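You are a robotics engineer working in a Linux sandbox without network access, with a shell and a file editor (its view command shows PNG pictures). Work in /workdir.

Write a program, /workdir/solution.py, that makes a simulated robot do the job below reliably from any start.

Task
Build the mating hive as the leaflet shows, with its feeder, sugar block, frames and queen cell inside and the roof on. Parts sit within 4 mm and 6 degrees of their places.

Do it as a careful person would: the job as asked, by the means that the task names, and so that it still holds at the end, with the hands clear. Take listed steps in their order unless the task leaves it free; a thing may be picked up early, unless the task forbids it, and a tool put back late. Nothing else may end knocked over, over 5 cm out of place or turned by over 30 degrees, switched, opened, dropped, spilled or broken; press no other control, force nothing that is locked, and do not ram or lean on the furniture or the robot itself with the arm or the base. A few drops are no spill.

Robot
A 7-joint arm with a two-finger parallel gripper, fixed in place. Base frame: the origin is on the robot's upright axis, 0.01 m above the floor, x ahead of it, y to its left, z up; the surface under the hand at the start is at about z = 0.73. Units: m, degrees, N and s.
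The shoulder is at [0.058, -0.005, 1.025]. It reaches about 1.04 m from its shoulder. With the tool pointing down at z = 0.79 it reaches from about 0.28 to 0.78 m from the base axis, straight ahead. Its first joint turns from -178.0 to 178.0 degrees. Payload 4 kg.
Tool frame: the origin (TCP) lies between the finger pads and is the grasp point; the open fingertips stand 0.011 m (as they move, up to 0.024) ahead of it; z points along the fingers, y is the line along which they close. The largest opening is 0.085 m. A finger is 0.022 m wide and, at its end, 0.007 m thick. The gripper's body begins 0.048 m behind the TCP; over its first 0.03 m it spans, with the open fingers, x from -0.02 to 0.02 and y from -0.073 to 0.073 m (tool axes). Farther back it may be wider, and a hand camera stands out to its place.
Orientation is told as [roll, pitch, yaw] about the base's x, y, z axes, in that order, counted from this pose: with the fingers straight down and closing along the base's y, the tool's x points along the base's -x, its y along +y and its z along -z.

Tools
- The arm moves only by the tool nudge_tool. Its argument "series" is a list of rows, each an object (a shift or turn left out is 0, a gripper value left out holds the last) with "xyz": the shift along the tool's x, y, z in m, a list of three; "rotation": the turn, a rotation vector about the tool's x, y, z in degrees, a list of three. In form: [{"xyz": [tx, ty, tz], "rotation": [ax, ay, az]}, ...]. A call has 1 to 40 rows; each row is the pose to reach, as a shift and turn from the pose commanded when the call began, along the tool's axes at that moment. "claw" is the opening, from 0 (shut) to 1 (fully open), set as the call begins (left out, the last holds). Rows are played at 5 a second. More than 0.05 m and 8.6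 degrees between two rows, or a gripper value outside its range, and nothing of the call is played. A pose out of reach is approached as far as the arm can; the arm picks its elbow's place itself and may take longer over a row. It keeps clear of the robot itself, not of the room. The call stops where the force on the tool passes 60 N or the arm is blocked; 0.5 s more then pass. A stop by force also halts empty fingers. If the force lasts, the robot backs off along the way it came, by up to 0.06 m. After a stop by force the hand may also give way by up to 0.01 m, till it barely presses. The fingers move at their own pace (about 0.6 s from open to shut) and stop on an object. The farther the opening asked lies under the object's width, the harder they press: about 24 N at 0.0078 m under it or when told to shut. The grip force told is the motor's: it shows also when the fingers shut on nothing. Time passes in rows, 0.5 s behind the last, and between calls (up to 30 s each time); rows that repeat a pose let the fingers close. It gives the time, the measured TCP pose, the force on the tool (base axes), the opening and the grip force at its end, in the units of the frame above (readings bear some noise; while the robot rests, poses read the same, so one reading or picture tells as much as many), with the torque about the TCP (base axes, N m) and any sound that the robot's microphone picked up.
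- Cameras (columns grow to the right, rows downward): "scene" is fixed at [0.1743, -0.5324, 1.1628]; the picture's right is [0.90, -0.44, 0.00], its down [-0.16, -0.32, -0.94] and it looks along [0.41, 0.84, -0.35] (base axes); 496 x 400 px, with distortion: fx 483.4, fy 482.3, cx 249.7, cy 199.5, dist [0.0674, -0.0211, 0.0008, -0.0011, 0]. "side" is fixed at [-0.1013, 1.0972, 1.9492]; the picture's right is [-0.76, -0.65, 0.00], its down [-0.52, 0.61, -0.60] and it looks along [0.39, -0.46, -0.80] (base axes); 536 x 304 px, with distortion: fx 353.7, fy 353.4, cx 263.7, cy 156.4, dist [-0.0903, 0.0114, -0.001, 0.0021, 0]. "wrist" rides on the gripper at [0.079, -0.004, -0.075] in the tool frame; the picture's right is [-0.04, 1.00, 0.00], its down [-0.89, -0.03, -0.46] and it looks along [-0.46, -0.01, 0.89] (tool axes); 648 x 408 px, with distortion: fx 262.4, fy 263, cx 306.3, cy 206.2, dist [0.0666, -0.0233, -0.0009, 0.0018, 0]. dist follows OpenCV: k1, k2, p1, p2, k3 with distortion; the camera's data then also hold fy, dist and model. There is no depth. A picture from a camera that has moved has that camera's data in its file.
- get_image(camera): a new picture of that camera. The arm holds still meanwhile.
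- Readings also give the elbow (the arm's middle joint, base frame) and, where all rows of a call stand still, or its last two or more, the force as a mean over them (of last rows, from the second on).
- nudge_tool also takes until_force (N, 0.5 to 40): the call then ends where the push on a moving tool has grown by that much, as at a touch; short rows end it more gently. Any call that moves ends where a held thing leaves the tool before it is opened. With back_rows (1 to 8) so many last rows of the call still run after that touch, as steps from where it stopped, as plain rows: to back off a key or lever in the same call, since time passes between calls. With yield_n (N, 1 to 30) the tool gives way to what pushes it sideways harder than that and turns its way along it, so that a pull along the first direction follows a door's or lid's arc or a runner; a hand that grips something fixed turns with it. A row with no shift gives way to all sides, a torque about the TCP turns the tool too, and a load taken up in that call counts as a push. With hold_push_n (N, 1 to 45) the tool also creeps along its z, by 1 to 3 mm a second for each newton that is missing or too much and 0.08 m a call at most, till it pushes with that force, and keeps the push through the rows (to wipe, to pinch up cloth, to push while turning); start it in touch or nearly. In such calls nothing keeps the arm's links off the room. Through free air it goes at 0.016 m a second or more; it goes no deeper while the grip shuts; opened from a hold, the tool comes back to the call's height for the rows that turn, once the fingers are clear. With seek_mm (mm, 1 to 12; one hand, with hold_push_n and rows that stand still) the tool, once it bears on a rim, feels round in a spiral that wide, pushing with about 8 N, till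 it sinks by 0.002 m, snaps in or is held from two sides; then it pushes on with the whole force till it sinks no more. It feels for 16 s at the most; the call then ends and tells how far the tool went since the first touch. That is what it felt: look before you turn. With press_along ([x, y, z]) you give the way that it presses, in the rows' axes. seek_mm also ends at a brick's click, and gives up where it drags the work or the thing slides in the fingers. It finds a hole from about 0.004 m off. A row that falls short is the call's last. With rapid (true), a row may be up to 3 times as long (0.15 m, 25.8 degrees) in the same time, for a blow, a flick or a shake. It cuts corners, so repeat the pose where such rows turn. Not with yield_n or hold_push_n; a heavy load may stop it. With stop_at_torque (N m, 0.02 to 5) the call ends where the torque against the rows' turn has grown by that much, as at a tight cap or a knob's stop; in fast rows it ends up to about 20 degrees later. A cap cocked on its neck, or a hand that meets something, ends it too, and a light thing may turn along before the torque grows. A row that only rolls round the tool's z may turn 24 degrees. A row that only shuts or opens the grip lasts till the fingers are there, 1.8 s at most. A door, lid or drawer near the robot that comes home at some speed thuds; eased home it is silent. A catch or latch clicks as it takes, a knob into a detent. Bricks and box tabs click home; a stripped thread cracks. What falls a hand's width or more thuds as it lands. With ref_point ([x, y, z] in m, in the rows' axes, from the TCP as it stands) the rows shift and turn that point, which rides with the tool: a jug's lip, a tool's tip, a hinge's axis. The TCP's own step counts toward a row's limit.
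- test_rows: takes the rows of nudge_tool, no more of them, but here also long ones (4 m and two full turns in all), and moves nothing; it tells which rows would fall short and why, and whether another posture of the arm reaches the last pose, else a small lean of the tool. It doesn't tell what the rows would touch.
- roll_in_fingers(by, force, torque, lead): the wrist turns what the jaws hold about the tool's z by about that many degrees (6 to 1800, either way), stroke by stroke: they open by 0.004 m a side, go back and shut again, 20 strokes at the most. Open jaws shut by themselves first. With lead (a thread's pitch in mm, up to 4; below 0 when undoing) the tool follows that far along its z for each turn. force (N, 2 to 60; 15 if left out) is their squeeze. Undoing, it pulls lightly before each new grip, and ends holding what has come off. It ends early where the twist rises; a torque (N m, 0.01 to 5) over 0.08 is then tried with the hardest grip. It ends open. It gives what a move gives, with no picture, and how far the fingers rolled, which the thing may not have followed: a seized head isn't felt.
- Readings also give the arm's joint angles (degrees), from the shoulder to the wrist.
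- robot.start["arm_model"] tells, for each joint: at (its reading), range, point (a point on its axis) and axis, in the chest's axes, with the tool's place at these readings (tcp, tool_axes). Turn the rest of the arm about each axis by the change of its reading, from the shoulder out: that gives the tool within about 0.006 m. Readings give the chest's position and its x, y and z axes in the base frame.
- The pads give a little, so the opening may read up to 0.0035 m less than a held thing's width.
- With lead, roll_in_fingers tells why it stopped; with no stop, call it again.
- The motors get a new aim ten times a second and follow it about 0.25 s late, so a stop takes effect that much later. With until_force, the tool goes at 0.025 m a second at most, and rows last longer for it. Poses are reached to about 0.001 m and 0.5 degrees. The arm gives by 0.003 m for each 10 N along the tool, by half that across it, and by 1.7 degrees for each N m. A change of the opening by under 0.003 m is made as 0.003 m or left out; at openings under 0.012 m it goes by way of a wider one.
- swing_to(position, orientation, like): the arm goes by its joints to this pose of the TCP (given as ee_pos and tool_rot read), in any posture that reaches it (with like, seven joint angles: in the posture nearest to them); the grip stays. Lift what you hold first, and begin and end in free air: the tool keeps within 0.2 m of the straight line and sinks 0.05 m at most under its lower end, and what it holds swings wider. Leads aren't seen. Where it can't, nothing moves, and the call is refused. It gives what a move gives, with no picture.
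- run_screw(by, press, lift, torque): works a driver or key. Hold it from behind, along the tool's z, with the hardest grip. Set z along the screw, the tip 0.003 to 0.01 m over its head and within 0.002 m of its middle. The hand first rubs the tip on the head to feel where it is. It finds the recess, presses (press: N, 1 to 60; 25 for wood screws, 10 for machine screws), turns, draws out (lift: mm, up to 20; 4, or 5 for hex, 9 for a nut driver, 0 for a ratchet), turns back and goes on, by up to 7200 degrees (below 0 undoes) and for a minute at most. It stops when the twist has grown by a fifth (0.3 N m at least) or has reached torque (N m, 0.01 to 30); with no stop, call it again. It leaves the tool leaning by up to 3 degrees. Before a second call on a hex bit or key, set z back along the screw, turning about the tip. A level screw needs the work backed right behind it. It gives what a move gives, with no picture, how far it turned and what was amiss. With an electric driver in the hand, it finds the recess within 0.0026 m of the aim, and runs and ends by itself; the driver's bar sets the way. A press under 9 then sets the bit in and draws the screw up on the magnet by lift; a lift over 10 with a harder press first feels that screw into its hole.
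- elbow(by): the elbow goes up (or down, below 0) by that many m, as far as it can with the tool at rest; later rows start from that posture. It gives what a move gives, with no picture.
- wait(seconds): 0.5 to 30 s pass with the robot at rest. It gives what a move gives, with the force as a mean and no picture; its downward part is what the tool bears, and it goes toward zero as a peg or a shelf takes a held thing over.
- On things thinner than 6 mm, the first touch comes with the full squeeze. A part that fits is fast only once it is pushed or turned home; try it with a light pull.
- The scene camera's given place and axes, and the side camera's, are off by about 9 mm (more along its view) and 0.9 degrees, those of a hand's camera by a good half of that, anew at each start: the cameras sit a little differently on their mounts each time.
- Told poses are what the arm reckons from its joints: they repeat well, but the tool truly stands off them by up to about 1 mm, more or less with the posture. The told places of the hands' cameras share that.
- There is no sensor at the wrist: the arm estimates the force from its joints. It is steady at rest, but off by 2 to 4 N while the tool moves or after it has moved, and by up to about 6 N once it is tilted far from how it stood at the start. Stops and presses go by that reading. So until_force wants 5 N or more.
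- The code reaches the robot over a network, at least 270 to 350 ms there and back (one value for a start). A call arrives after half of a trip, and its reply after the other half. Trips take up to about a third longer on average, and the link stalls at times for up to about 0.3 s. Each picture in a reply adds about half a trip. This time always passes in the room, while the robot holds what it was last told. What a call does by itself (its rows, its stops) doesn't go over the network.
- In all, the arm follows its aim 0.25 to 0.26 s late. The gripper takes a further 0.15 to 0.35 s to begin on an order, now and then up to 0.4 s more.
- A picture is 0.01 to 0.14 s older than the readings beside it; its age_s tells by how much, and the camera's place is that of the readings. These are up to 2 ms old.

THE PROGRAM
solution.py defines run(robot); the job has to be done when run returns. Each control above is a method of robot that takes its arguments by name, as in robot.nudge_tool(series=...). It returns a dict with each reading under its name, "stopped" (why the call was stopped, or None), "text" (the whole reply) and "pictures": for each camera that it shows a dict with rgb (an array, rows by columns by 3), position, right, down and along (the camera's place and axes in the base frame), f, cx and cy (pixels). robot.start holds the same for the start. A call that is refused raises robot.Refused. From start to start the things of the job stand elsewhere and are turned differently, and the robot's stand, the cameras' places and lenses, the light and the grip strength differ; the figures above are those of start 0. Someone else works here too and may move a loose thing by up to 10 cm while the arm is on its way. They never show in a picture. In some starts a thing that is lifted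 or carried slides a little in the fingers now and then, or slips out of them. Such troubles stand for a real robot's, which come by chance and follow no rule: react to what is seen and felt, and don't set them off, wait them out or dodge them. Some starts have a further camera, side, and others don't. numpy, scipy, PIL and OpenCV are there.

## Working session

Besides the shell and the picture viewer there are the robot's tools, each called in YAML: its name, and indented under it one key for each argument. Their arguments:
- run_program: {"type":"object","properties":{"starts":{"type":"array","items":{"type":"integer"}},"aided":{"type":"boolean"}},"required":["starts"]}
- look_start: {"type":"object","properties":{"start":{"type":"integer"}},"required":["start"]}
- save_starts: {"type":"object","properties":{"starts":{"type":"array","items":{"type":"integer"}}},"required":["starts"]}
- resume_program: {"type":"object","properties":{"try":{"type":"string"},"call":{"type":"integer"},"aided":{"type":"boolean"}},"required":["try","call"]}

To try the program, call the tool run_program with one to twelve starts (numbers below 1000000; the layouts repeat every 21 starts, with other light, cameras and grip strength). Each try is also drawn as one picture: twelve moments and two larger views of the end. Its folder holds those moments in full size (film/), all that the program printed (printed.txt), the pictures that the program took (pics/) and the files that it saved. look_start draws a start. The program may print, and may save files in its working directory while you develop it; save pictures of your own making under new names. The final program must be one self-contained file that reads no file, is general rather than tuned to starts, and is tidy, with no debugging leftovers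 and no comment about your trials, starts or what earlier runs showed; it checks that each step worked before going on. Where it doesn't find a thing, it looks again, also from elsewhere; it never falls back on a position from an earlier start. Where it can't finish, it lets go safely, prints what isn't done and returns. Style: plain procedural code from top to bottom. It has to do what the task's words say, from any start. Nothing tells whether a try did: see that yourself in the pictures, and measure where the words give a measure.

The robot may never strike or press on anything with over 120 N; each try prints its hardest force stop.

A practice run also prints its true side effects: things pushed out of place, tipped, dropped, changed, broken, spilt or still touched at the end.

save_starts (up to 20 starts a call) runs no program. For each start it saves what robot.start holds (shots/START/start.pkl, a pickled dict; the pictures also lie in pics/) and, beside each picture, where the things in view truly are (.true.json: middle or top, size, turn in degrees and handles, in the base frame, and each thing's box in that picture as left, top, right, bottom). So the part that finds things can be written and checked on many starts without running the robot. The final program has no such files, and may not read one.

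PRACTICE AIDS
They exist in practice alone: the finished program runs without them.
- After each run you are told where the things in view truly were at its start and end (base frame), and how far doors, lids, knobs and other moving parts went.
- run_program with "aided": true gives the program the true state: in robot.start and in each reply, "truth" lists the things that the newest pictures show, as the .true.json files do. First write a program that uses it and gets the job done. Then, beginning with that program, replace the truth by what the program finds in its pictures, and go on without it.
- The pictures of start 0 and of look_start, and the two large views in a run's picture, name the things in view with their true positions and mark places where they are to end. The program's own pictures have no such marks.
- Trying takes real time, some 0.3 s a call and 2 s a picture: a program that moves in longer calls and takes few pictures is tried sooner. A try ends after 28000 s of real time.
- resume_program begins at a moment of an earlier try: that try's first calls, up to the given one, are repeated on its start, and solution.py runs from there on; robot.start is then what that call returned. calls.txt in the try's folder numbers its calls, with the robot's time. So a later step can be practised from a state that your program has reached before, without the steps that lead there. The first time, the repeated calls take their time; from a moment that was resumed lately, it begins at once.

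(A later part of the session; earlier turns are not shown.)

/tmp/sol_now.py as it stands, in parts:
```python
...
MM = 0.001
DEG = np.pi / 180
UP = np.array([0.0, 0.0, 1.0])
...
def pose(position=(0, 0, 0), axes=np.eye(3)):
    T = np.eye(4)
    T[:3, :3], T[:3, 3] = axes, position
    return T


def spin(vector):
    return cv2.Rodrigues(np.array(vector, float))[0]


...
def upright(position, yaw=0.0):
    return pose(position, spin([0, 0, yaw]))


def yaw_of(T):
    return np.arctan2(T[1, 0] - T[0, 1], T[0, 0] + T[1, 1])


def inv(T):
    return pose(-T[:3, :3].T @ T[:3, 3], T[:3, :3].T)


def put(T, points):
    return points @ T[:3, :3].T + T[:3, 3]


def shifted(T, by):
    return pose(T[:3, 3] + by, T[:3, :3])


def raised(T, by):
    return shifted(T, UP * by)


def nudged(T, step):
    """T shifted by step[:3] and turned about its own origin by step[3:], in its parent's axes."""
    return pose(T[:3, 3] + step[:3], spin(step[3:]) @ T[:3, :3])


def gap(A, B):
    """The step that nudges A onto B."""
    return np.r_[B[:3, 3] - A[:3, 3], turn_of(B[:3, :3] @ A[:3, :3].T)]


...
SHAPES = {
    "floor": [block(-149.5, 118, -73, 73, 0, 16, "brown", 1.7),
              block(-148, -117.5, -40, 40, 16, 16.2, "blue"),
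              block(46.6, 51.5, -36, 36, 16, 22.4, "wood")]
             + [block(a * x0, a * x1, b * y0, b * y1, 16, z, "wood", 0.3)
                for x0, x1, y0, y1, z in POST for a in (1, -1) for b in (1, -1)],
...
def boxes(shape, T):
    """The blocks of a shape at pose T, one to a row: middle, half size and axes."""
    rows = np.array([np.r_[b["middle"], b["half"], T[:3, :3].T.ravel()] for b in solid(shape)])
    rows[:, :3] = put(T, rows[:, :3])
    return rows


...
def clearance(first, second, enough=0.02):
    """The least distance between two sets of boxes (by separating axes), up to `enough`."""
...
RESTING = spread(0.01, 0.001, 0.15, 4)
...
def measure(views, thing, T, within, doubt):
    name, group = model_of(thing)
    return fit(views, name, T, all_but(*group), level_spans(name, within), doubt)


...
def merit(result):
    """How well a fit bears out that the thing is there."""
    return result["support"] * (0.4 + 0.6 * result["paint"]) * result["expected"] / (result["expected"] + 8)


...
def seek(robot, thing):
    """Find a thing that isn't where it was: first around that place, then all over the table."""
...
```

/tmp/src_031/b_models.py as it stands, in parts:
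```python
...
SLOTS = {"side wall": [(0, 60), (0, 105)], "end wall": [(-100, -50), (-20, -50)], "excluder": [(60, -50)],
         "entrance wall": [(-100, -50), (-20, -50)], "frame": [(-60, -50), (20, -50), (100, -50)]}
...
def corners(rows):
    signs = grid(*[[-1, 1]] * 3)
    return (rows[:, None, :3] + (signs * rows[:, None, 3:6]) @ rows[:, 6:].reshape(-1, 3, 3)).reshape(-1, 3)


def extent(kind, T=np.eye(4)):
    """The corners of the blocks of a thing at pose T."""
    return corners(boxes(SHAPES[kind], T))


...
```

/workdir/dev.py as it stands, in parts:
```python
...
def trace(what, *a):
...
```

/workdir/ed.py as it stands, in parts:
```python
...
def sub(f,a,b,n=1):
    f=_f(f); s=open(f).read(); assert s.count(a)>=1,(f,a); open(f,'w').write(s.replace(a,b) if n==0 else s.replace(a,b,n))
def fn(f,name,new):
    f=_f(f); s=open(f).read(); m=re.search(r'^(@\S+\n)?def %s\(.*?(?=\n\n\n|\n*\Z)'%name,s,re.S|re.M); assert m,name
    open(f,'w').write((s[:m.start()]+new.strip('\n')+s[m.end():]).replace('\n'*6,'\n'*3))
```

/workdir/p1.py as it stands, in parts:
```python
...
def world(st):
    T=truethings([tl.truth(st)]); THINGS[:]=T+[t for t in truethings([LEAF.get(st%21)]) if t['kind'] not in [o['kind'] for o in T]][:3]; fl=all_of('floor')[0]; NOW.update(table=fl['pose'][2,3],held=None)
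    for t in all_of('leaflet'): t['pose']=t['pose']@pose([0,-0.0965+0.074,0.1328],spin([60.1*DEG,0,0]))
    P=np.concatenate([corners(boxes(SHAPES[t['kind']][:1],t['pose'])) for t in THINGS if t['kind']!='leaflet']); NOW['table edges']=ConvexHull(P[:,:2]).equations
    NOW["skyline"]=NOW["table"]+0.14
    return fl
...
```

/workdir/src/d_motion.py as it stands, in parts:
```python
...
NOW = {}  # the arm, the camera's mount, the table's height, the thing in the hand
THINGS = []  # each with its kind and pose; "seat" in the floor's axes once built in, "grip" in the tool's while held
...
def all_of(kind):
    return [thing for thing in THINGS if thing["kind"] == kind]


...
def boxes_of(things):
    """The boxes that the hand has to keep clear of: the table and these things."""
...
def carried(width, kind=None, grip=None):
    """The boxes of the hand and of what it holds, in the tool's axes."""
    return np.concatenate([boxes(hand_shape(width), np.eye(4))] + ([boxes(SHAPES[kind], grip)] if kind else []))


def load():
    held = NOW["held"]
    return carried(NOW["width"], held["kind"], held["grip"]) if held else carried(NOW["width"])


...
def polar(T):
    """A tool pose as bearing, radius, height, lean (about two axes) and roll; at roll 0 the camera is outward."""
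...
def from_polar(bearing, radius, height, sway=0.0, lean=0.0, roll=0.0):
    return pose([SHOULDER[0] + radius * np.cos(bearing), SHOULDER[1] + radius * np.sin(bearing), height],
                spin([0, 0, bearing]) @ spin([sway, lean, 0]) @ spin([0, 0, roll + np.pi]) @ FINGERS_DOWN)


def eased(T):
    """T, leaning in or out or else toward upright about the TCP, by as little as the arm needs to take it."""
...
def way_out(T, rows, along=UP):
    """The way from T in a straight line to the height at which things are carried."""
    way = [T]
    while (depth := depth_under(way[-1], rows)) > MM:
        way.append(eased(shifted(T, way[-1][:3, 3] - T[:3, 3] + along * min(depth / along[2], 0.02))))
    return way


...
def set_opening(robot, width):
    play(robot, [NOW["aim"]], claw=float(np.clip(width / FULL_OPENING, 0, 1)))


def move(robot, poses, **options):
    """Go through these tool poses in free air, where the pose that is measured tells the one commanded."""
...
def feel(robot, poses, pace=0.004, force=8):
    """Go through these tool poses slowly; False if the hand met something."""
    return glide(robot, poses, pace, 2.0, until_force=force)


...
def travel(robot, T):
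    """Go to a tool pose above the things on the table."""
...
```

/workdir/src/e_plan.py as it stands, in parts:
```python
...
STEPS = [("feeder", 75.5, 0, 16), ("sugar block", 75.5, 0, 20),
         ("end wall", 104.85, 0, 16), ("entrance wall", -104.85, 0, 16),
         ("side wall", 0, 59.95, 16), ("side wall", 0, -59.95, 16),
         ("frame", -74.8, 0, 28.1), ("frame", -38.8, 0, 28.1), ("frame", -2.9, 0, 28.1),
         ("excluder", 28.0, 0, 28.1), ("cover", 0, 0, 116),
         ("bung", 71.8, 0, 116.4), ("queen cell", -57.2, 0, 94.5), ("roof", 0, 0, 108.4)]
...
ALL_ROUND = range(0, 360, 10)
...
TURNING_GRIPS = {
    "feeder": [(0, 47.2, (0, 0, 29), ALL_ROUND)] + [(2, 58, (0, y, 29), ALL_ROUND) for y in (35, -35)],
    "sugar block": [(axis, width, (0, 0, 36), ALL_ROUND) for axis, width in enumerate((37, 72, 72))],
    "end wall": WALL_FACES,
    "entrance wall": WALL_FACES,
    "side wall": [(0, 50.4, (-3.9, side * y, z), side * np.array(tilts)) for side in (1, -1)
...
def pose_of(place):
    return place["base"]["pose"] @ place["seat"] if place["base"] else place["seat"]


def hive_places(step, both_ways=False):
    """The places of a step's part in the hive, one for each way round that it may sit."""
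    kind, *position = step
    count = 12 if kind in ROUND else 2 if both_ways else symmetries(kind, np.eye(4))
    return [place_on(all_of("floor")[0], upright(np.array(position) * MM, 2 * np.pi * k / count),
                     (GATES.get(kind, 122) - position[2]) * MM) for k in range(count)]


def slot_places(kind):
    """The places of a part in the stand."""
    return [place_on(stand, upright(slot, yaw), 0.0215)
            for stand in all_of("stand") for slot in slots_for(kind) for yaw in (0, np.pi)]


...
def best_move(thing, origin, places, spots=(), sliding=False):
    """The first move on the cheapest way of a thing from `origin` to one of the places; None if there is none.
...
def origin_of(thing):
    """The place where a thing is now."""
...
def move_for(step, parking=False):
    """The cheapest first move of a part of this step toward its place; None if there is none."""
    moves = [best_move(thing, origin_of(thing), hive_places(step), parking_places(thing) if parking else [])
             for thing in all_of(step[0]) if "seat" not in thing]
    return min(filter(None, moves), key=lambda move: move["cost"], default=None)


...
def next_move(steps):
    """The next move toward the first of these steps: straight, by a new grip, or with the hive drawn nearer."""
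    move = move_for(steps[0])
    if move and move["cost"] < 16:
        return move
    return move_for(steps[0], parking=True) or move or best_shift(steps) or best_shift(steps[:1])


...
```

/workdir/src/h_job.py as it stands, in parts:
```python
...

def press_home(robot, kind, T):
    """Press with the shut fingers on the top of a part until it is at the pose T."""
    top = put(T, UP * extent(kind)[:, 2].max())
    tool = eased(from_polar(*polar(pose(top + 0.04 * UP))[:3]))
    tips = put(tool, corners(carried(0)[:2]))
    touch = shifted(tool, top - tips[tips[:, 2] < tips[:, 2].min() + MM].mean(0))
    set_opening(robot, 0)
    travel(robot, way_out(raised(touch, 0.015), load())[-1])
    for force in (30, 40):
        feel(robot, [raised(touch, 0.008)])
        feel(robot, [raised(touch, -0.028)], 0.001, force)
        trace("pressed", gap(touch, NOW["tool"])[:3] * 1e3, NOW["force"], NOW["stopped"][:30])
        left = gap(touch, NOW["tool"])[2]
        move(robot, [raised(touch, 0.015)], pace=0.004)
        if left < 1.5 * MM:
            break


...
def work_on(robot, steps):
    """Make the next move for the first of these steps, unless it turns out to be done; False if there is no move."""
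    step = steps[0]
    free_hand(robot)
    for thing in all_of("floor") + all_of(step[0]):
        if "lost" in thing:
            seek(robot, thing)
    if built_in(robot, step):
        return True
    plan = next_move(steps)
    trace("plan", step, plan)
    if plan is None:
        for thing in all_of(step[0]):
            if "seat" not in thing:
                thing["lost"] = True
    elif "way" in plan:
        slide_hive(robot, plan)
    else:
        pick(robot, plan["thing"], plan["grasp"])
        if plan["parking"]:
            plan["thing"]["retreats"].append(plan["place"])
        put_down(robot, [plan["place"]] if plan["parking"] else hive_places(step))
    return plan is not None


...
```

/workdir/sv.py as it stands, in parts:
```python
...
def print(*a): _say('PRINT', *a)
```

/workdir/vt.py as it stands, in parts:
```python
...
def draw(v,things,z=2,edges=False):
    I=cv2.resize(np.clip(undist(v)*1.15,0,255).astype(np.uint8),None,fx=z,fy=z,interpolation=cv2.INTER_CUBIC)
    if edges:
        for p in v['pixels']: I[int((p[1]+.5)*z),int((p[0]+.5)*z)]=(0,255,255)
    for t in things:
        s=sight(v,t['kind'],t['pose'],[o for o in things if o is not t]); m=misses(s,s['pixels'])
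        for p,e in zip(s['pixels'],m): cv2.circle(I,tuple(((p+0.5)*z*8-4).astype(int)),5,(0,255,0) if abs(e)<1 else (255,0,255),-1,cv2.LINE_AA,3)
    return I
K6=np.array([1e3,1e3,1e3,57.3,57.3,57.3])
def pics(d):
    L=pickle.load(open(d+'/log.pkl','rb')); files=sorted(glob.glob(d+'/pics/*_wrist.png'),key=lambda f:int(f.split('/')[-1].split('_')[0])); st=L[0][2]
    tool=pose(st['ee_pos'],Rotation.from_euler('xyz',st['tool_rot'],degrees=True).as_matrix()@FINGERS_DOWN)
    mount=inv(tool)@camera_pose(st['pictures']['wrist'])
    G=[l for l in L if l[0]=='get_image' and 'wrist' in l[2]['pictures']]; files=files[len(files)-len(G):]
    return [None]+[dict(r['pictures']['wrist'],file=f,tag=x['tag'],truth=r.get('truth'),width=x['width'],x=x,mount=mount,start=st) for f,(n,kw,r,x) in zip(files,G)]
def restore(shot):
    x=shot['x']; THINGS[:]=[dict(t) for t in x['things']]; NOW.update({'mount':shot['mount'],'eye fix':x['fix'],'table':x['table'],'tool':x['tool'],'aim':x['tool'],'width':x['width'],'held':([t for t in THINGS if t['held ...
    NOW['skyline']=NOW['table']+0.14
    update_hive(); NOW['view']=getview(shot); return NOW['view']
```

```bash
cd /workdir && grep -v -E ' (grip|track|guide|aim) ' runs/035_start153/trace.txt | cut -c1-170 | head -60
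```

```text
  33  791.4 CAL 43 70 76 71 0 70 68 65 73 79 67 66 73 discord 0.8 [  1.3   5.6 -10.7   0.2  -0.2   0.3] z 0.7425
  33  791.4 PRINT cal True
  33  791.4 PRINT [('leaflet', False, False), ('stand', False, False), ('floor', False, False), ('frame', False, True), ('excluder', False, True), ('cover', False, False)
  40  824.7  guesses frame 0.55L 0.43 0.41L 0.41 0.39
  40  824.7 SOUGHT frame 0.70/250/0.70 [-4.1  2.6 -1.2  7.1 10.6  0.4] tilt 13 L true [(array([184.8, -95.4,  23.2]), 0), (array([-8.2,  7.6,  2.2]), 20), (array([ 217.8,
  40  824.7 PLAN ('frame', -2.9, 0, 28.1) cost 72.4 width 9.7 tilt 90 PARK q [109.2  45.5  24.7  53.9   6.0  88.3 -89.8]
  43  853.8   confirm frame 0.53/176/0.53 [-0.7 -0.5  0.7 -0.1  0.0 -0.3] pic 18
  48  866.1 !! nudge_tool None ["out of reach, approached as far as the arm can: row 11 (row 11: the arm would meet the robot's body; short by 0.004 m and 0.0 degrees)"]
  49  868.2 PRINT frame: the fingers didn't get hold of the frame; trying again
  58  890.5  guesses frame 0.73L 0.73L 0.72L 0.57 0.47L
  58  890.5 SOUGHT frame 0.87/271/0.76 [-10.5   7.2   3.9   4.9   6.7   0.3] tilt 21 L true [(array([189.4, -98.5,  20.4]), 0), (array([-3.6,  4.5, -0.6]), 20), (array([ 
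  58  890.5 PLAN ('frame', -2.9, 0, 28.1) cost 68.6 width 9.7 tilt 90 PARK q [108.9  45.9  23.2  53.1   7.2  88.8 -90.7]
  61  918.6   confirm frame 0.79/171/0.23 [-2.2  0.7  0.3  0.1  0.2 -0.1] pic 23
  68  938.6  closed 9.5 of 9.7 F [2.0 0.2 2.6]
  69  938.6   gripped frame 0.81/242/0.92 [-0.4 -0.3 -0.1 -0.1  0.2  0.0] pic 25
  71  945.2 !! nudge_tool None ["out of reach, approached as far as the arm can: row 6 (row 6: the arm would meet the robot's body; short by 0.008 m and 1.0 degrees)"]
  71  945.2 PRINT frame: the arm fell short; trying again
  72  947.7 PRINT frame: the frame can't be placed with this grip; trying again
  74  950.3   confirm stand 0.82/308/0.14 [ 0.8 -0.6 -0.4 -0.0  0.1  0.3] pic 26
  80  965.9  lowered, left 9.8 free [ 3.7  0.5  8.7 -0.2 -0.3  0.2] arm [-0.3  0.3  0.2 -0.1 -0.2  0.2] F [0.1 0.5 1.3]
  82  969.2  lowered, left 1.3 free [ 0.4  0.3  0.3 -0.5  0.4  0.2] arm [ 1.7  0.7  2.0 -0.3  0.3  0.2] F [ 0.2 -1.6  6.1]
  84  975.2 PLAN ('frame', -2.9, 0, 28.1) None q [106.4  50.5 -21.9 102.4  75.3  99.3 -81.9]
  91 1022.8  guesses frame 0.80 0.80L 0.80L 0.80L 0.40L
  91 1022.8 SOUGHT frame 0.89/225/0.88 [-4.5 -1.1  1.0  0.1 -0.1 -0.1] tilt 21  true [(array([190.9, -96.2,  20.0]), 0), (array([-3.1,  4.8, -1.0]), 20), (array([ 223.9, 
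  91 1022.8 PLAN ('frame', -2.9, 0, 28.1) None q [108.3  45.9  19.7  52.2   9.5  89.1 -92.0]
  91 1022.8 PRINT Stopped: found no way to build in the frame. Not built in: frame, excluder
```

```bash
cd /workdir && for d in runs/01[5-9]_start* runs/02[0-8]_start*; do [ -f $d/trace.txt ] && grep -E 'SOUGHT|PLAN|PRINT (Stopped|The hive)' $d/trace.txt | awk -v d=$d '/SOUGHT (frame|excl|side|end|entr)/{match($0,/tilt [0-9]+/); t=substr($0,RSTART+5,RLENGTH-5)+0; if(t>6){s=s " |" $4 " " t; f=1}; next} /PLAN/{if(f){ if(match($0,/cost [0-9.]+ width [0-9.]+/)) s=s " " substr($0,RSTART+5,RLENGTH-5); else s=s " None"}; f=0} /Stopped/{s=s " FAIL"} END{if(s) print substr(d,6), s}'; done | sed 's/width /w/g' | cut -c1-200; ls -d runs/01[5-9]_start* runs/02[0-8]_start* | wc -l; sed -n 1,90p src/b_models.py
```

```text
015_start58  FAIL
015_start59  FAIL
016_start67  |side 90 None |side 99 None |side 99 3.7 w33.8 |side 80 0.0 w50.2 |side 91 4.4 w21.0
016_start69  |side 115 None |side 115 None
016_start70  |side 9 0.5 w9.4
016_start72  |side 85 None |side 85 None
016_start73  |side 77 None |side 78 None |side 77 6.4 w33.8
016_start74  |side 89 None |side 90 None |side 90 3.7 w33.8 |side 90 2.8 w21.0 |side 90 0.2 w50.2
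017_start82  FAIL
018_start87  |frame 79 1.4 w18.2 |frame 112 None |frame 79 |frame 112 None |frame 78 |frame 112 None |excluder 75 None |excluder 75 None
018_start88  |frame 89 1.4 w18.2
018_start90  |end 90 None |end 90 None |entrance 85 None |side 46 1.5 w9.4 |side 74 None |side 74 None
018_start93  |excluder 59 33.9 w12.4
018_start94  |end 100 None |end 81 None |entrance 87 None |entrance 87 None |side 10 8.4 w50.4 |entrance 89 8.2 w50.4 |side 90 10.4 w9.4 |side 90 None
018_start96  |end 98 None |end 82 None |entrance 177 0.5 w9.2 |side 94 7.1 w50.4 |side 94 33.8 w9.4 |side 94 33.8 w9.4 |side 94 33.8 w9.4 |side 94 33.8 w9.4 |side 94 33.8 w9.4 |side 94 33.8 w9.4 |side
018_start97  |frame 153 None |frame 147 None |excluder 86 55.8 w9.7 |excluder 90 55.7 w9.7
018_start99  |frame 85 2.9 w18.2 |frame 40 57.4 w9.7 |frame 85 |frame 40 57.5 w9.7 |frame 16 2.2 w18.2
020_start115  |frame 87 1.2 w18.2
020_start91  |side 44 0.0 w9.4
020_start98  FAIL
025_start125  FAIL
025_start130  FAIL
026_start146  |frame 73 1.2 w18.2
101


# ---------------------------------------------------------------- the shapes of the things (mm)

def block(x0, x1, y0, y1, z0, z1, colour=None, corner=0.0, rim=None, hole=False):
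    """A box whose upright edges are rounded by `corner` and whose level edges by `rim`."""
    low, high = np.sort(np.array([[x0, y0, z0], [x1, y1, z1]]) * MM, axis=0)
    return dict(middle=(low + high) / 2, half=(high - low) / 2, colour=colour, hole=hole,
                corner=corner * MM, rim=(corner if rim is None else rim) * MM)


def slab(x, y, z0, z1, *rest, **more):
    return block(-x, x, -y, y, z0, z1, *rest, **more)


def disc(radius, z0, z1, colour=None, rim=0.0, x=0.0, hole=False):
    return block(x - radius, x + radius, -radius, radius, z0, z1, colour, radius, rim, hole)


NOTCHES = [(-74.8, 9.7), (-38.8, 9.7), (-2.9, 9.7), (28.0, 6.7)]
TEETH = [-95.25] + [x + side * half for x, half in NOTCHES for side in (-1, 1)] + [95.25]
POST = [(110, 115.9, 44, 71, 122), (88.8, 110, 65.1, 71, 122),
        (95.8, 110, 50.9, 65.1, 116), (88.8, 99.7, 44, 54.8, 116)]
RAILS = [(100, 7.4), (60, 3.3), (20, 7.4), (-20, 5.9), (-60, 7.4), (-100, 5.9)]
SHAPES = {
    "floor": [block(-149.5, 118, -73, 73, 0, 16, "brown", 1.7),
              block(-148, -117.5, -40, 40, 16, 16.2, "blue"),
              block(46.6, 51.5, -36, 36, 16, 22.4, "wood")]
             + [block(a * x0, a * x1, b * y0, b * y1, 16, z, "wood", 0.3)
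                for x0, x1, y0, y1, z in POST for a in (1, -1) for b in (1, -1)],
    "stand": [slab(122.3, 125, 0, 8, "brown", 1.0)]
             + [block(x + s * g, x + s * (g + 6.5), -93.5, -6.5, 8, 29.5, "brown")
                for x, g in RAILS for s in (1, -1)]
             + [block(-70, 70, y + s * 5.9, y + s * 12.4, 8, 29.5, "brown")
                for y in (60, 105) for s in (1, -1)],
    "leaflet": [block(-210, 210, -148.5, 0, -3, 0, "white"), block(-210, 210, 0, 148.5, -3, 0)],
    "plug block": [slab(42, 22, 0, 34, "wood")],
    "feeder": [slab(23.6, 42.6, 0, 58, "orange", 5.1, 2.3),
               slab(20.7, 39.7, 3, 58, "orange", 2.0, 0.0, hole=True)],
    "sugar block": [slab(18.5, 36, 0, 72, "white", 4.5)],
    "end wall": [slab(4.6, 50.3, 0, 100, "white", 0.9)],
    "entrance wall": [slab(4.6, 50.3, 0, 100, "blue", 0.9)],
    "side wall": [slab(95.25, 4.7, 0, 90, "green", 1.3)]
                 + [block(x0, x1, -4.7, 4.7, 90, 100, "green", 1.3)
                    for x0, x1 in zip(TEETH[::2], TEETH[1::2])],
    "frame": [slab(9.1, 64.5, 77.9, 87.6, "wood", 1.1), slab(3, 47.8, 5.7, 77.9), slab(6.3, 47.8, 0, 5.7, "wood")]
             + [block(-6.3, 6.3, s * 47.8, s * 53.5, 0, 77.9, "wood") for s in (1, -1)],
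    "excluder": [slab(6.2, 64.5, 77.9, 87.6, "red", 1.1), slab(2.2, 53.3, 0, 77.9, "red")],
    "cover": [slab(109.1, 64.1, 0, 6, "wood", 0.45), slab(25.1, 7.8, 6, 22, "wood", 2.5),
              disc(7.2, 0, 6, "wood", x=-57.2, hole=True), disc(13.1, 0, 6, "wood", x=71.8, hole=True)],
    "bung": [disc(16.9, 5.6, 20, "brick", 0.8), disc(12, 0, 5.6)],
    "queen cell": [disc(10.5, 27.5, 42, "yellow", 0.8), disc(6.2, 19, 27.5, "yellow"), disc(4.5, 0, 19)],
    "roof": [slab(124.2, 79.4, 0, 41, "grey", 2.1), slab(39.3, 10, 41, 65, "wood", 3)],
}
SLOTS = {"side wall": [(0, 60), (0, 105)], "end wall": [(-100, -50), (-20, -50)], "excluder": [(60, -50)],
         "entrance wall": [(-100, -50), (-20, -50)], "frame": [(-60, -50), (20, -50), (100, -50)]}
ROUND = ("bung", "queen cell")
ONE_WAY = ("floor", "hive", "stand", "full stand", "leaflet", "side wall", "cover")
TOPPLED = {"side wall": [(90, 0), (-90, 0)]}  # turns about x and y, degrees
TOPPLED |= dict.fromkeys(("feeder", "sugar block"), [(0, 90), (90, 0), (180, 0), (0, -90), (-90, 0)])
TOPPLED |= dict.fromkeys(ROUND, [(0, 90), (180, 0)])
TOPPLED |= dict.fromkeys(("end wall", "entrance wall", "frame", "excluder"), [(0, 90), (0, -90)])


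def set_at(kind, position, **changes):
    """The blocks of a thing that stands at this position in the axes of another."""
    return [dict(b, middle=b["middle"] + position, **changes) for b in SHAPES[kind]]


def slots_for(kind):
    return [np.array([x, y, 8]) * MM for x, y in SLOTS.get(kind, [])]


SHAPES["full stand"] = (
    SHAPES["stand"] + [b for slot in slots_for("end wall") for b in set_at("end wall", slot, colour=None)]
    + [b for kind in ("frame", "excluder", "side wall") for slot in slots_for(kind) for b in set_at(kind, slot)])


def fingertip(width):
    """How far the fingertips stand ahead of the TCP at this opening."""
    return np.sqrt(0.0575 ** 2 - (width / 2 - 0.0057) ** 2) - 0.033


def hand_shape(width):
    """The hand in the tool's axes; the last three blocks are the wrist and the camera."""
    h, t = width / 2 / MM, fingertip(width) / MM
    finger = [(11, h, h + 7.5, t - 16, t), (11, h, h + 12, t - 38, t - 16),
              (14, h + 1, h + 18, t - 46, t - 32), (19.5, h + 1, h + 31, t - 58, t - 42),
              (19.5, 6, max(h + 31, 64), -96, t - 58)]
    return ([block(-x, x, s * y0, s * y1, z0, z1) for x, y0, y1, z0, z1 in finger for s in (1, -1)]
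```

```bash
cd /workdir && cat > p8.py <<'E'
exec(open('p1.py').read().split("if __name__")[0])
# a frame leaning on the excluder, in each layout
if sys.argv[1]=='E':
    TURNING_GRIPS['frame']=TURNING_GRIPS['frame']+[(0,12.6,(0,e*49,45),ALL_ROUND) for e in (1,-1)]
for st in map(int,sys.argv[2:]):
  out=[]
  for x,sg in ((20,1),(100,-1)):
    t0=time.time(); fl=world(st); S=all_of('stand')[0]['pose']
    fr=min(all_of('frame'),key=lambda t:abs((inv(S)@t['pose'])[0,3]-x*MM))
    for step in STEPS[:8]:
        t=[t for t in all_of(step[0]) if 'seat' not in t and t is not fr][0]; P=hive_places(step)[0]; t['seat']=P['seat']; t['pose']=pose_of(P)
    fr['pose']=S@pose([(x-2*sg)*MM,-0.05,0.0102],spin([0,sg*20*DEG,0])); ex=all_of('excluder')[0]; ex['pose']=S@pose([0.06,-0.05,0.0082],spin([0,sg*5*DEG,0]))
    m=best_move(fr,origin_of(fr),hive_places(STEPS[8]),[p for p in slot_places('frame') if clearance(boxes(SHAPES['frame'], pose_of(p)), boxes_of([ex])[1:]) > 2 * MM])
    out.append(m and '%.0f w%.1f tilt %.0f'%(m['cost'],m['grasp']['width']*1e3,np.degrees(np.arccos(-m['grasp']['tool'][2,2]))))
  print(st,out,'%.0fs'%(time.time()-t0),flush=True)
E
(timeout 500 python p8.py N $(seq 0 20) > /tmp/pa.txt 2>&1 & timeout 500 python p8.py E $(seq 0 20) > /tmp/pb.txt 2>&1; wait); paste /tmp/pa.txt /tmp/pb.txt | cut -c1-200
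```

```text
0 [None, '65 w9.7 tilt 90'] 1s	0 [None, '69 w9.7 tilt 90'] 1s
1 [None, None] 1s	1 [None, '36 w12.6 tilt 70'] 1s
2 ['66 w9.7 tilt 90', '68 w9.7 tilt 90'] 1s	2 ['66 w9.7 tilt 90', '68 w9.7 tilt 90'] 1s
3 ['65 w9.7 tilt 90', None] 1s	3 ['72 w9.7 tilt 90', None] 1s
4 ['61 w9.7 tilt 90', None] 1s	4 ['61 w9.7 tilt 90', None] 1s
5 ['72 w9.7 tilt 90', None] 1s	5 ['72 w9.7 tilt 90', None] 1s
6 ['65 w9.7 tilt 90', None] 1s	6 ['65 w9.7 tilt 90', None] 1s
7 ['69 w9.7 tilt 90', None] 1s	7 ['69 w9.7 tilt 90', None] 1s
8 [None, None] 1s	8 [None, None] 1s
9 ['65 w9.7 tilt 90', None] 1s	9 ['71 w9.7 tilt 90', None] 1s
10 ['68 w9.7 tilt 90', None] 1s	10 ['69 w9.7 tilt 90', None] 1s
11 [None, None] 0s	11 [None, None] 0s
12 ['67 w9.7 tilt 90', None] 1s	12 ['68 w9.7 tilt 90', None] 1s
13 ['68 w9.7 tilt 90', None] 1s	13 ['68 w9.7 tilt 90', None] 1s
14 ['71 w9.7 tilt 90', None] 1s	14 ['71 w9.7 tilt 90', None] 1s
15 ['66 w9.7 tilt 90', None] 1s	15 ['73 w9.7 tilt 90', None] 1s
16 ['62 w9.7 tilt 90', '56 w9.7 tilt 90'] 1s	16 ['71 w9.7 tilt 90', '56 w9.7 tilt 90'] 1s
17 ['60 w9.7 tilt 90', None] 1s	17 ['60 w9.7 tilt 90', None] 1s
18 ['65 w9.7 tilt 90', None] 1s	18 ['71 w9.7 tilt 90', None] 1s
19 ['66 w9.7 tilt 90', None] 1s	19 ['66 w9.7 tilt 90', None] 1s
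20 ['61 w9.7 tilt 90', None] 1s	20 ['61 w9.7 tilt 90', None] 1s
```

```bash
cd /workdir && sed -n 90,144p src/b_models.py | grep -A6 "def extent" && python - <<'E'
from ed import *
fn('h','press_home','''def reach_over(robot, point):
    """Bring the shut fingers over a point; gives the tool pose at which their tips touch it."""
    tool = eased(from_polar(*polar(pose(point + 0.04 * UP))[:3]))
    tips = put(tool, corners(carried(0)[:2]))
    touch = shifted(tool, point - tips[tips[:, 2] < tips[:, 2].min() + MM].mean(0))
    set_opening(robot, 0)
    travel(robot, way_out(raised(touch, 0.015), load())[-1])
    return touch


def press_home(robot, kind, T):
    """Press with the shut fingers on the top of a part until it is at the pose T."""
    touch = reach_over(robot, put(T, UP * extent(kind)[:, 2].max()))
    for force in (30, 40):
        feel(robot, [raised(touch, 0.008)])
        feel(robot, [raised(touch, -0.028)], 0.001, force)
        trace("pressed", gap(touch, NOW["tool"])[:3] * 1e3, NOW["force"], NOW["stopped"][:30])
        left = gap(touch, NOW["tool"])[2]
        move(robot, [raised(touch, 0.015)], pace=0.004)
        if left < 1.5 * MM:
            break


def stand_up(robot, plate):
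    """Draw a plate that leans on its neighbour upright, with the shut fingertips on its upper edge."""
    T, own = plate["pose"], extent(plate["kind"])
    edge, turn = own[np.argsort(put(T, own)[:, 2])[-2:]].mean(0), gap(T, upright(T[:3, 3] - MM * UP, yaw_of(T)))
    arc = [put(nudged(T, share * turn), edge) for share in np.linspace(0, 1, 6)]
    plate["lost"], plate["draws"] = True, plate.get("draws", 0) + 1
    touch = reach_over(robot, arc[0])
    if feel(robot, [raised(touch, 0.008)]) and not feel(robot, [raised(touch, -0.012)], 0.001, 6):
        trace("pressed", gap(touch, NOW["tool"])[:3] * 1e3, NOW["force"], NOW["stopped"][:30])
        feel(robot, [shifted(NOW["aim"], point - arc[0]) for point in arc], 0.003, 12)
        trace("drawn", gap(touch, NOW["tool"])[:3] * 1e3, NOW["force"], NOW["stopped"][:30])
    seek(robot, plate)
''')
sub('h','''    plan = next_move(steps)
''','''    leaning = [t for t in THINGS if t["kind"] in SLOTS and 0.8 < t["pose"][2, 2] < 0.99 and t.get("draws", 0) < 3]
    if leaning and not move_for(step):
        stand_up(robot, leaning[0])
        return True
    plan = next_move(steps)
''')
E
./mk.sh dev.py mid.py
```

```text
def extent(kind, T=np.eye(4)):
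    """The corners of the blocks of a thing at pose T."""
    return corners(boxes(SHAPES[kind], T))


def middle_of(kind, T=np.eye(4)):
    return put(T, (extent(kind).min(0) + extent(kind).max(0)) / 2)
2070 solution.py
```

resume_program:
  try: "027_start153"
  call: 317
  aided: true

```text
start 153: the program ran to its end; ended at 1192 s after 150 calls; force stops 0; side effects: none; picture: runs/036_start153/film.png
truly, at the start (base frame, m): hive floor middle [0.409, 0.405, 0.804], turned -25.0 degrees; notched hive wall middle [0.198, 0.643, 0.801], turned 145.0 degrees; notched hive wall middle [0.224, 0.68, 0.801], turned 145.0 degrees; entrance wall middle [0.053, 0.609, 0.801], turned -35.0 degrees; end wall middle [0.119, 0.564, 0.801], turned -35.0 degrees; comb frame middle [0.086, 0.586, 0.795], turned 145.0 degrees; comb frame middle [0.152, 0.541, 0.795], turned 145.0 degrees; comb frame middle [0.218, 0.495, 0.795], turned 145.0 degrees; queen excluder middle [0.185, 0.518, 0.795], turned 145.0 degrees; hive feeder middle [0.46, 0.522, 0.772], turned 66.0 degrees; sugar block middle [0.234, 0.307, 0.779], turned 127.0 degrees; inner cover middle [0.597, 0.108, 0.754], turned -32.0 degrees; queen cell middle [0.636, 0.487, 0.764], turned -89.0 degrees; feed hole bung middle [0.382, 0.204, 0.781], turned -139.0 degrees; hive roof middle [0.822, 0.279, 0.775], turned 70.0 degrees; hive parts stand middle [0.164, 0.593, 0.758], turned -35.0 degrees
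truly, at the end (base frame, m): hive floor middle [0.41, 0.405, 0.804], turned -26.0 degrees; notched hive wall middle [0.45, 0.452, 0.809], turned -26.0 degrees; notched hive wall middle [0.399, 0.344, 0.809], turned -25.0 degrees; entrance wall middle [0.329, 0.443, 0.809], turned -26.0 degrees; end wall middle [0.519, 0.353, 0.809], turned -26.0 degrees; comb frame middle [0.356, 0.43, 0.815], turned 155.0 degrees; comb frame middle [0.215, 0.492, 0.795], turned 146.0 degrees; comb frame middle [0.389, 0.414, 0.815], turned 154.0 degrees; queen excluder middle [0.188, 0.516, 0.795], turned 145.0 degrees; hive feeder middle [0.492, 0.366, 0.788], turned 154.0 degrees; sugar block middle [0.492, 0.365, 0.799], turned 154.0 degrees; inner cover middle [0.597, 0.108, 0.754], turned -32.0 degrees; queen cell middle [0.636, 0.487, 0.764], turned -89.0 degrees; feed hole bung middle [0.382, 0.204, 0.781], turned -139.0 degrees; hive roof middle [0.822, 0.279, 0.775], turned 70.0 degrees; hive parts stand middle [0.164, 0.593, 0.758], turned -35.0 degrees
cal True
[('leaflet', False, False), ('stand', False, False), ('floor', False, False), ('frame', False, True), ('excluder', False, True), ('cover', False, False), ('queen cell', False, False), ('bung', False, False), ('roof', False, False), ('plug block', False, False)]
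frame: the arm fell short; trying again
frame: the frame can't be placed with this grip; trying again
frame: something had been moved; trying again
frame: something had been moved; trying again
frame: the fingers didn't get hold of the frame; trying again
Stopped: found no way to build in the frame. Not built in: frame, excluder
real 1492 cpu 1214 pictures 47 sim 1192
```

```bash
cd /workdir && grep -v -E ' (grip|track|guide|aim) ' runs/036_start153/trace.txt | cut -c1-170 | head -60
```

```text
  33  791.5 CAL 33 68 76 67 0 70 68 66 73 84 68 67 73 discord 0.8 [  1.4   5.6 -10.6   0.2  -0.2   0.3] z 0.7425
  33  791.5 PRINT cal True
  33  791.5 PRINT [('leaflet', False, False), ('stand', False, False), ('floor', False, False), ('frame', False, True), ('excluder', False, True), ('cover', False, False)
  41  824.3  guesses frame 0.56L 0.45L 0.44 0.42L 0.35
  41  824.3 SOUGHT frame 0.69/241/0.73 [-0.7  0.0 -2.3  5.4  8.3  0.4] tilt 10 L true [(array([183.1, -95.3,  23.8]), 0), (array([-9.9,  7.7,  2.8]), 20), (array([ 216.1,
  45  853.9 pressed [ 0.3 -0.2  2.0] [-0.7  0.7  1.0] stopped in row 11: the force o
  46  855.9 drawn [-13.0   8.2   0.5] [ 1.4 -0.5 -0.6] 
  54  872.8  guesses frame 0.79L 0.79L 0.79L 0.59 0.47L
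  54  872.8 SOUGHT frame 0.88/267/0.89 [-12.3   9.1   5.3   6.3   8.6   0.0] tilt 21 L true [(array([189.1, -98.1,  20.5]), 0), (array([-3.9,  4.9, -0.5]), 20), (array([ 
  58  902.5 pressed [-0.4 -0.6 -0.5] [1.0 0.4 0.5] stopped in row 14: the force o
  59  905.6 drawn [-25.6  17.7   0.3] [ 0.8 -1.4  0.5] 
  67  922.9  guesses frame 0.81 0.77L 0.41L 0.38L 0.32
  67  922.9 SOUGHT frame 0.88/282/0.90 [0.1 0.1 0.2 0.0 0.0 0.0] tilt 21  true [(array([189.0, -98.2,  20.3]), 0), (array([-4.0,  4.8, -0.7]), 20), (array([ 222.0, -114.2
  71  948.6 pressed [-0.2  0.0 -0.5] [ 0.3 -0.2  1.9] stopped in row 12: the force o
  72  951.7 drawn [-25.9  17.1   0.7] [ 1.3 -0.2 -0.7] 
  80  969.1  guesses frame 0.77 0.76L 0.76L 0.36L 0.33
  80  969.1 SOUGHT frame 0.87/289/0.85 [-0.3  0.1 -0.2  0.0  0.0 -0.0] tilt 21  true [(array([189.2, -98.3,  20.5]), 0), (array([-3.8,  4.7, -0.5]), 20), (array([ 222.2, 
  80  969.1 PLAN ('frame', -2.9, 0, 28.1) cost 65.0 width 9.7 tilt 90 PARK q [ 21.3  19.2 -33.2 115.4 -36.5  41.2 133.1]
  83  993.0   confirm frame 0.81/174/0.66 [-1.8  0.5  0.5  0.1  0.1 -0.2] pic 27
  89 1011.6  closed 9.5 of 9.7 F [ 0.5 -1.1  3.2]
  90 1011.6   gripped frame 0.75/242/0.92 [ 0.3  0.0  0.1  0.2 -0.2 -0.0] pic 29
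  92 1018.3 !! nudge_tool None ["out of reach, approached as far as the arm can: row 6 (row 6: the arm would meet the robot's body; short by 0.008 m and 1.0 degrees)"]
  92 1018.3 PRINT frame: the arm fell short; trying again
  92 1018.3 PRINT frame: the frame can't be placed with this grip; trying again
  94 1020.8   confirm stand 0.88/292/0.17 [ 0.7  0.1 -0.6  0.0  0.1  0.3] pic 30
 100 1035.9  lowered, left 9.8 free [ 3.9  0.3  8.9  0.0 -0.2  0.3] arm [-0.3 -0.5  0.7  0.1  0.3  0.2] F [ 1.3 -0.5  2.8]
 102 1039.1  lowered, left 1.3 free [ 0.7  0.1  0.4 -0.5  0.0  0.3] arm [ 1.5  0.2  2.4 -0.2 -0.1  0.3] F [-2.1 -1.0  7.7]
 104 1045.0 PLAN ('frame', -2.9, 0, 28.1) cost 66.7 width 9.7 tilt 90 PARK q [107.8  50.5 -19.7 102.3  74.8  98.6 -82.1]
 107 1048.1   confirm frame 0.87/194/0.79 [ 1.4  4.1 -0.1 -0.1  0.0 -0.4] pic 34
 113 1066.9  closed 9.5 of 9.7 F [-0.7 -2.0  1.3]
 114 1066.9   gripped frame 0.77/242/0.93 [-0.2 -0.4 -0.1  0.1  0.1 -0.0] pic 36
 117 1073.3   confirm stand 0.78/383/0.12 [-0.7 -1.2  0.0 -0.1 -0.0  0.2] pic 37
 123 1089.9  lowered, left 10.5 free [ 0.8 -0.6 10.2 -0.2  0.1  0.0] arm [-0.1 -0.6  0.1 -0.3  0.0  0.0] F [ 1.7 -0.7  1.6]
 125 1093.2  lowered, left 1.9 free [ 0.1 -1.0  1.4 -0.4  0.3  0.0] arm [-0.1 -0.5  1.3 -0.3  0.1  0.1] F [ 0.6 -0.7  5.1]
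 127 1098.6 PLAN ('frame', -2.9, 0, 28.1) cost 1.8 width 18.2 tilt 0  q [109.3  54.1 -13.7 107.8  75.5 101.6 -75.1]
 131 1105.9   confirm frame 0.46/89/1.00 [ 32.1 -75.0   0.4   0.2   0.4  88.5] pic 41
 131 1105.9 PRINT frame: something had been moved; trying again
 131 1105.9 PLAN ('frame', -2.9, 0, 28.1) None q [ 55.7  32.8 -16.3  87.0  10.0  61.8 -19.2]
 138 1151.3  guesses frame 0.60 0.59 0.59L 0.59 0.59L
 138 1151.3 SOUGHT frame 0.78/272/0.65 [-18.7 -81.4  -0.2   0.2   0.5  91.9] tilt 0  true [(array([141.0, -61.7,  20.5]), 0), (array([-0.0,  0.3,  0.5]), 0), (array([174.
 138 1151.3 PLAN ('frame', -2.9, 0, 28.1) cost 1.8 width 18.2 tilt 0  q [ 24.3  23.2 -26.3 108.1 -35.7  41.8 128.8]
 141 1174.8   confirm frame 0.50/148/0.86 [ 20.8   5.4   0.1  -0.3  -0.6 180.0] pic 45
 141 1174.8 PRINT frame: something had been moved; trying again
 141 1174.8 PLAN ('frame', -2.9, 0, 28.1) cost 1.1 width 18.2 tilt 0  q [75.7 31.5 15.0 88.5 -8.9 61.4 -2.8]
 144 1178.3   confirm frame 0.55/167/0.79 [-0.4 -0.4 -0.4 -0.0 -0.1  0.0] pic 46
 149 1189.6 PRINT frame: the fingers didn't get hold of the frame; trying again
 149 1189.6 PRINT Stopped: found no way to build in the frame. Not built in: frame, excluder
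```

```bash
cd /workdir && sed -n 20,60p vt.py; cat g3.py
```

```text
        for t in l or []:
            if t['name'] in KIND:
                k=KIND[t['name']]; P=upright(np.r_[t['centre'][:2],t['foot_top_z'][0]],t['yaw']*DEG)
                if k=='floor': P=P@pose([0.016,0,0])
                T[k,round(t['centre'][0],2),round(t['centre'][1],2)]=dict(kind=k,pose=P,t=t)
    return list(T.values())
def undist(v):
    s=v['shot']; return cv2.undistort(s['rgb'],v['lens'],np.array(s['dist'],float))[:,:,::-1]
def draw(v,things,z=2,edges=False):
    I=cv2.resize(np.clip(undist(v)*1.15,0,255).astype(np.uint8),None,fx=z,fy=z,interpolation=cv2.INTER_CUBIC)
    if edges:
        for p in v['pixels']: I[int((p[1]+.5)*z),int((p[0]+.5)*z)]=(0,255,255)
    for t in things:
        s=sight(v,t['kind'],t['pose'],[o for o in things if o is not t]); m=misses(s,s['pixels'])
        for p,e in zip(s['pixels'],m): cv2.circle(I,tuple(((p+0.5)*z*8-4).astype(int)),5,(0,255,0) if abs(e)<1 else (255,0,255),-1,cv2.LINE_AA,3)
    return I
K6=np.array([1e3,1e3,1e3,57.3,57.3,57.3])
def pics(d):
    L=pickle.load(open(d+'/log.pkl','rb')); files=sorted(glob.glob(d+'/pics/*_wrist.png'),key=lambda f:int(f.split('/')[-1].split('_')[0])); st=L[0][2]
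    tool=pose(st['ee_pos'],Rotation.from_euler('xyz',st['tool_rot'],degrees=True).as_matrix()@FINGERS_DOWN)
    mount=inv(tool)@camera_pose(st['pictures']['wrist'])
    G=[l for l in L if l[0]=='get_image' and 'wrist' in l[2]['pictures']]; files=files[len(files)-len(G):]
    return [None]+[dict(r['pictures']['wrist'],file=f,tag=x['tag'],truth=r.get('truth'),width=x['width'],x=x,mount=mount,start=st) for f,(n,kw,r,x) in zip(files,G)]
def restore(shot):
    x=shot['x']; THINGS[:]=[dict(t) for t in x['things']]; NOW.update({'mount':shot['mount'],'eye fix':x['fix'],'table':x['table'],'tool':x['tool'],'aim':x['tool'],'width':x['width'],'held':([t for t in THINGS if t['held']]+[None])[0]})
    NOW['skyline']=NOW['table']+0.14
    update_hive(); NOW['view']=getview(shot); return NOW['view']
from vt import *
from multiprocessing import Pool
np.set_printoptions(precision=1,floatmode='fixed')
INV={v:k for k,v in KIND.items()}
LAST={}
def trace(w,*a): LAST['a']=a
import vt; vt.trace=trace
def one(d):
    try: P=pics(d)
    except Exception: return []
    out=[]; h=None; import re; LOW=re.findall(r'pic (\d+)\n.* lowered',open(d+'/trace.txt').read())
    for k in range(1,len(P)-1):
        s=P[k]; H=[t for t in s['x']['things'] if t['held']]; N=[t for t in P[k+1]['x']['things'] if t['held']]
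        if not H and not N: continue
        v=restore(s); tool=tool_of(v)
        if not H:
            h=dict(N[0]); NOW['held']=h; learn_grip(v,tool@h['grip']); base=None; LAST['a']=([],0); ep=k
        else:
            THINGS[:]=[t for t in THINGS if not t['held']]+[h]
            NOW['held']=h; h['touched']=h['touched'] or ('%d'%k in LOW); measure_grip(v)
        E=tool@h['grip']; e=extent(h['kind']); c=put(E,(e.max(0)+e.min(0))/2)
        T=[t for t in s['truth'] or [] if t['name']==INV[h['kind']]]
        if not T: continue
        t=min(T,key=lambda t:size(np.array(t['centre'])-c))
        err=(c-np.array(t['centre']))@E[:3,:3]*1e3
        if size(err)>40: continue
        if base is None: base=err
        et=np.degrees(np.arccos(min(1,E[2,2])))
        if H: out.append((d[5:].replace('_start','/'),k,h['kind'],err-base,et,t['tilt'],[round(r['sharp'],2) for r in LAST['a'][0]],LAST['a'][1],h['width'],ep))
    return out
if __name__=='__main__':
    R=sum(Pool(2).map(one,sys.argv[1:],1),[])
    bad=[r for r in R if size(r[3])>2.5 or abs(r[4]-r[5])>1.6]; seen=set()
    for r in bad:
        if (r[0],r[9]) not in seen: print(r[0],r[1],r[2][:8],'w%d'%(r[8]*1e3),r[3],'%.1f/%d'%(r[4],r[5]),*r[6],r[7],'x%d'%sum((b[0],b[9])==(r[0],r[9]) for b in bad))
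        seen.add((r[0],r[9]))
    print(len(R),len(bad),'episodes',len(seen),np.bincount([r[7] for r in R]))
```

```bash
cd /workdir && cat > /tmp/a.py <<'E'
exec(open('vt.py').read())
P=pics('runs/036_start153'); O=[]
for k in (41,45):
    v=restore(P[k]); fr=[t for t in all_of('frame') if 'seat' not in t][0]
    r=measure([v],fr,fr['pose'],0.008,RESTING); print(r['support'],r['expected'],r['paint'],merit(r),gap(fr['pose'],r['pose'])*K6)
    O.append(draw(v,[dict(fr,pose=r['pose'])]+all_of('excluder')+all_of('stand'),z=2)[:620])
cv2.imwrite('v/a.png',np.vstack(O))
E
python /tmp/a.py
```

```text
0.3741576443323585 111.25285398194183 0.8843038951021983 0.3248267651282411 [-8.54  3.67 -0.04 -0.01  0.    0.74]
0.5490860631351389 167.26961136758368 0.7911646586345381 0.45836280991202943 [ 0.5   0.1  -0.42  0.03  0.05  0.  ]
```

View /workdir/v/a.png

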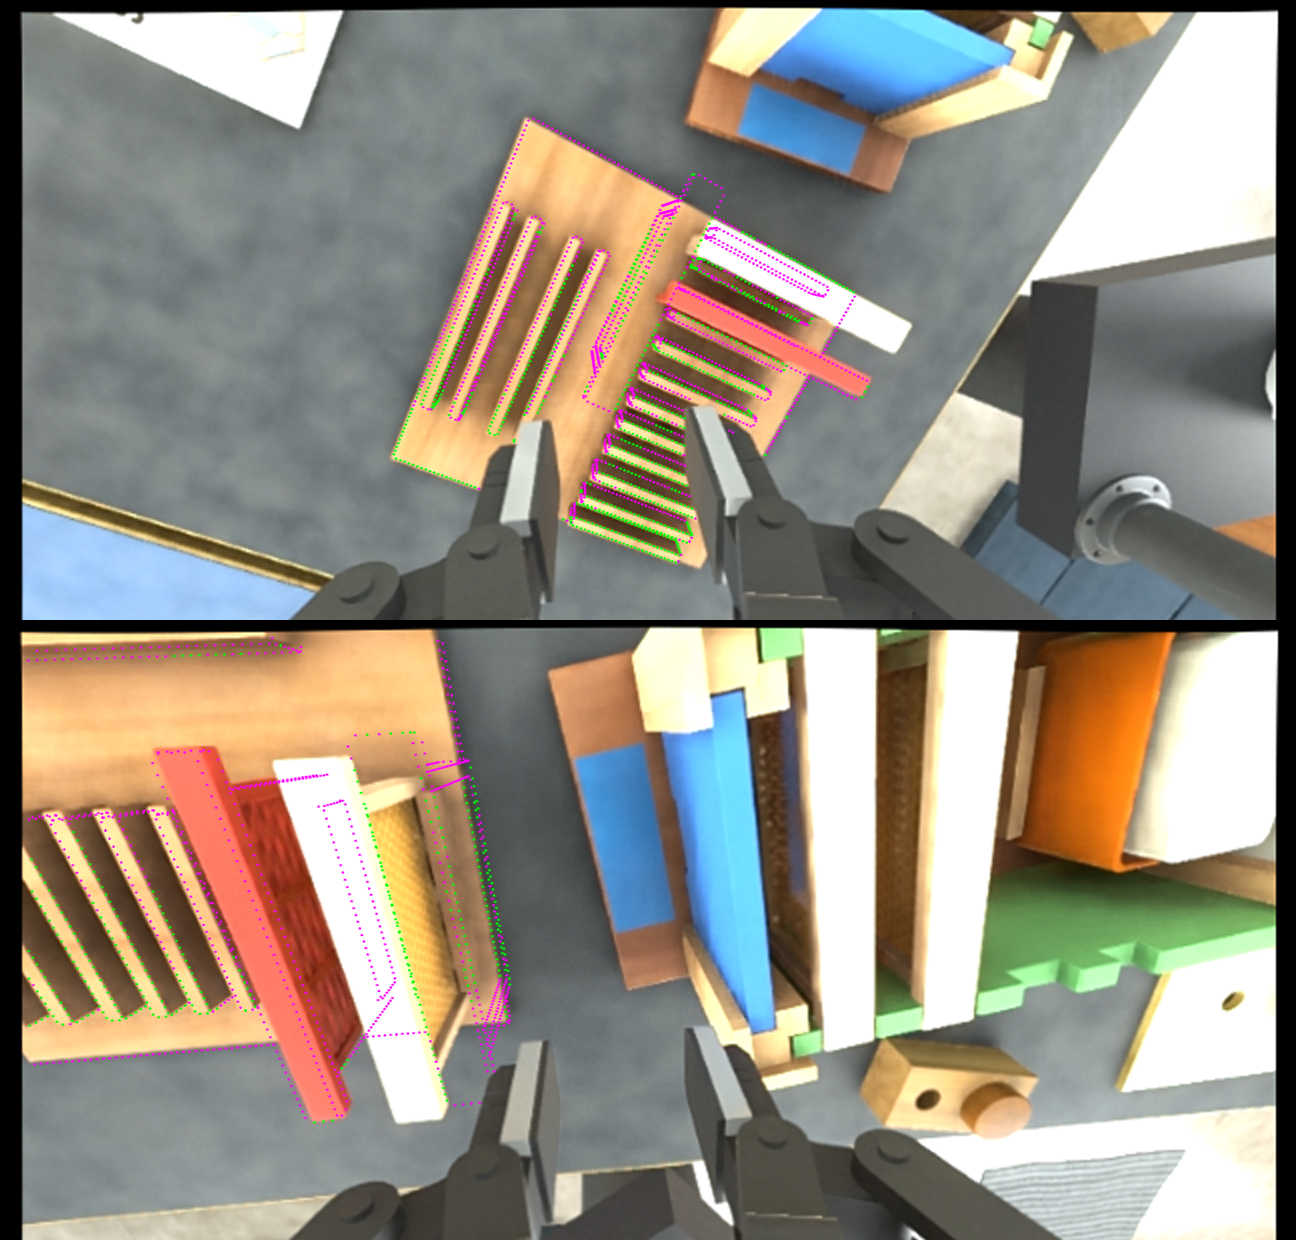

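```bash
cd /workdir && sed -i 's/(41,45)/(40,44)/' /tmp/a.py && python /tmp/a.py
```

```text
0.8795989836013991 134.51334207697744 0.08359409924005363 0.3737300712335462 [-2.26 -1.68  0.73  0.06 -0.01  0.55]
0.8578639378040427 139.37027195477938 0.03846153846153846 0.3432400933393815 [ 0.47  0.05  0.77  0.05 -0.01  0.1 ]
```

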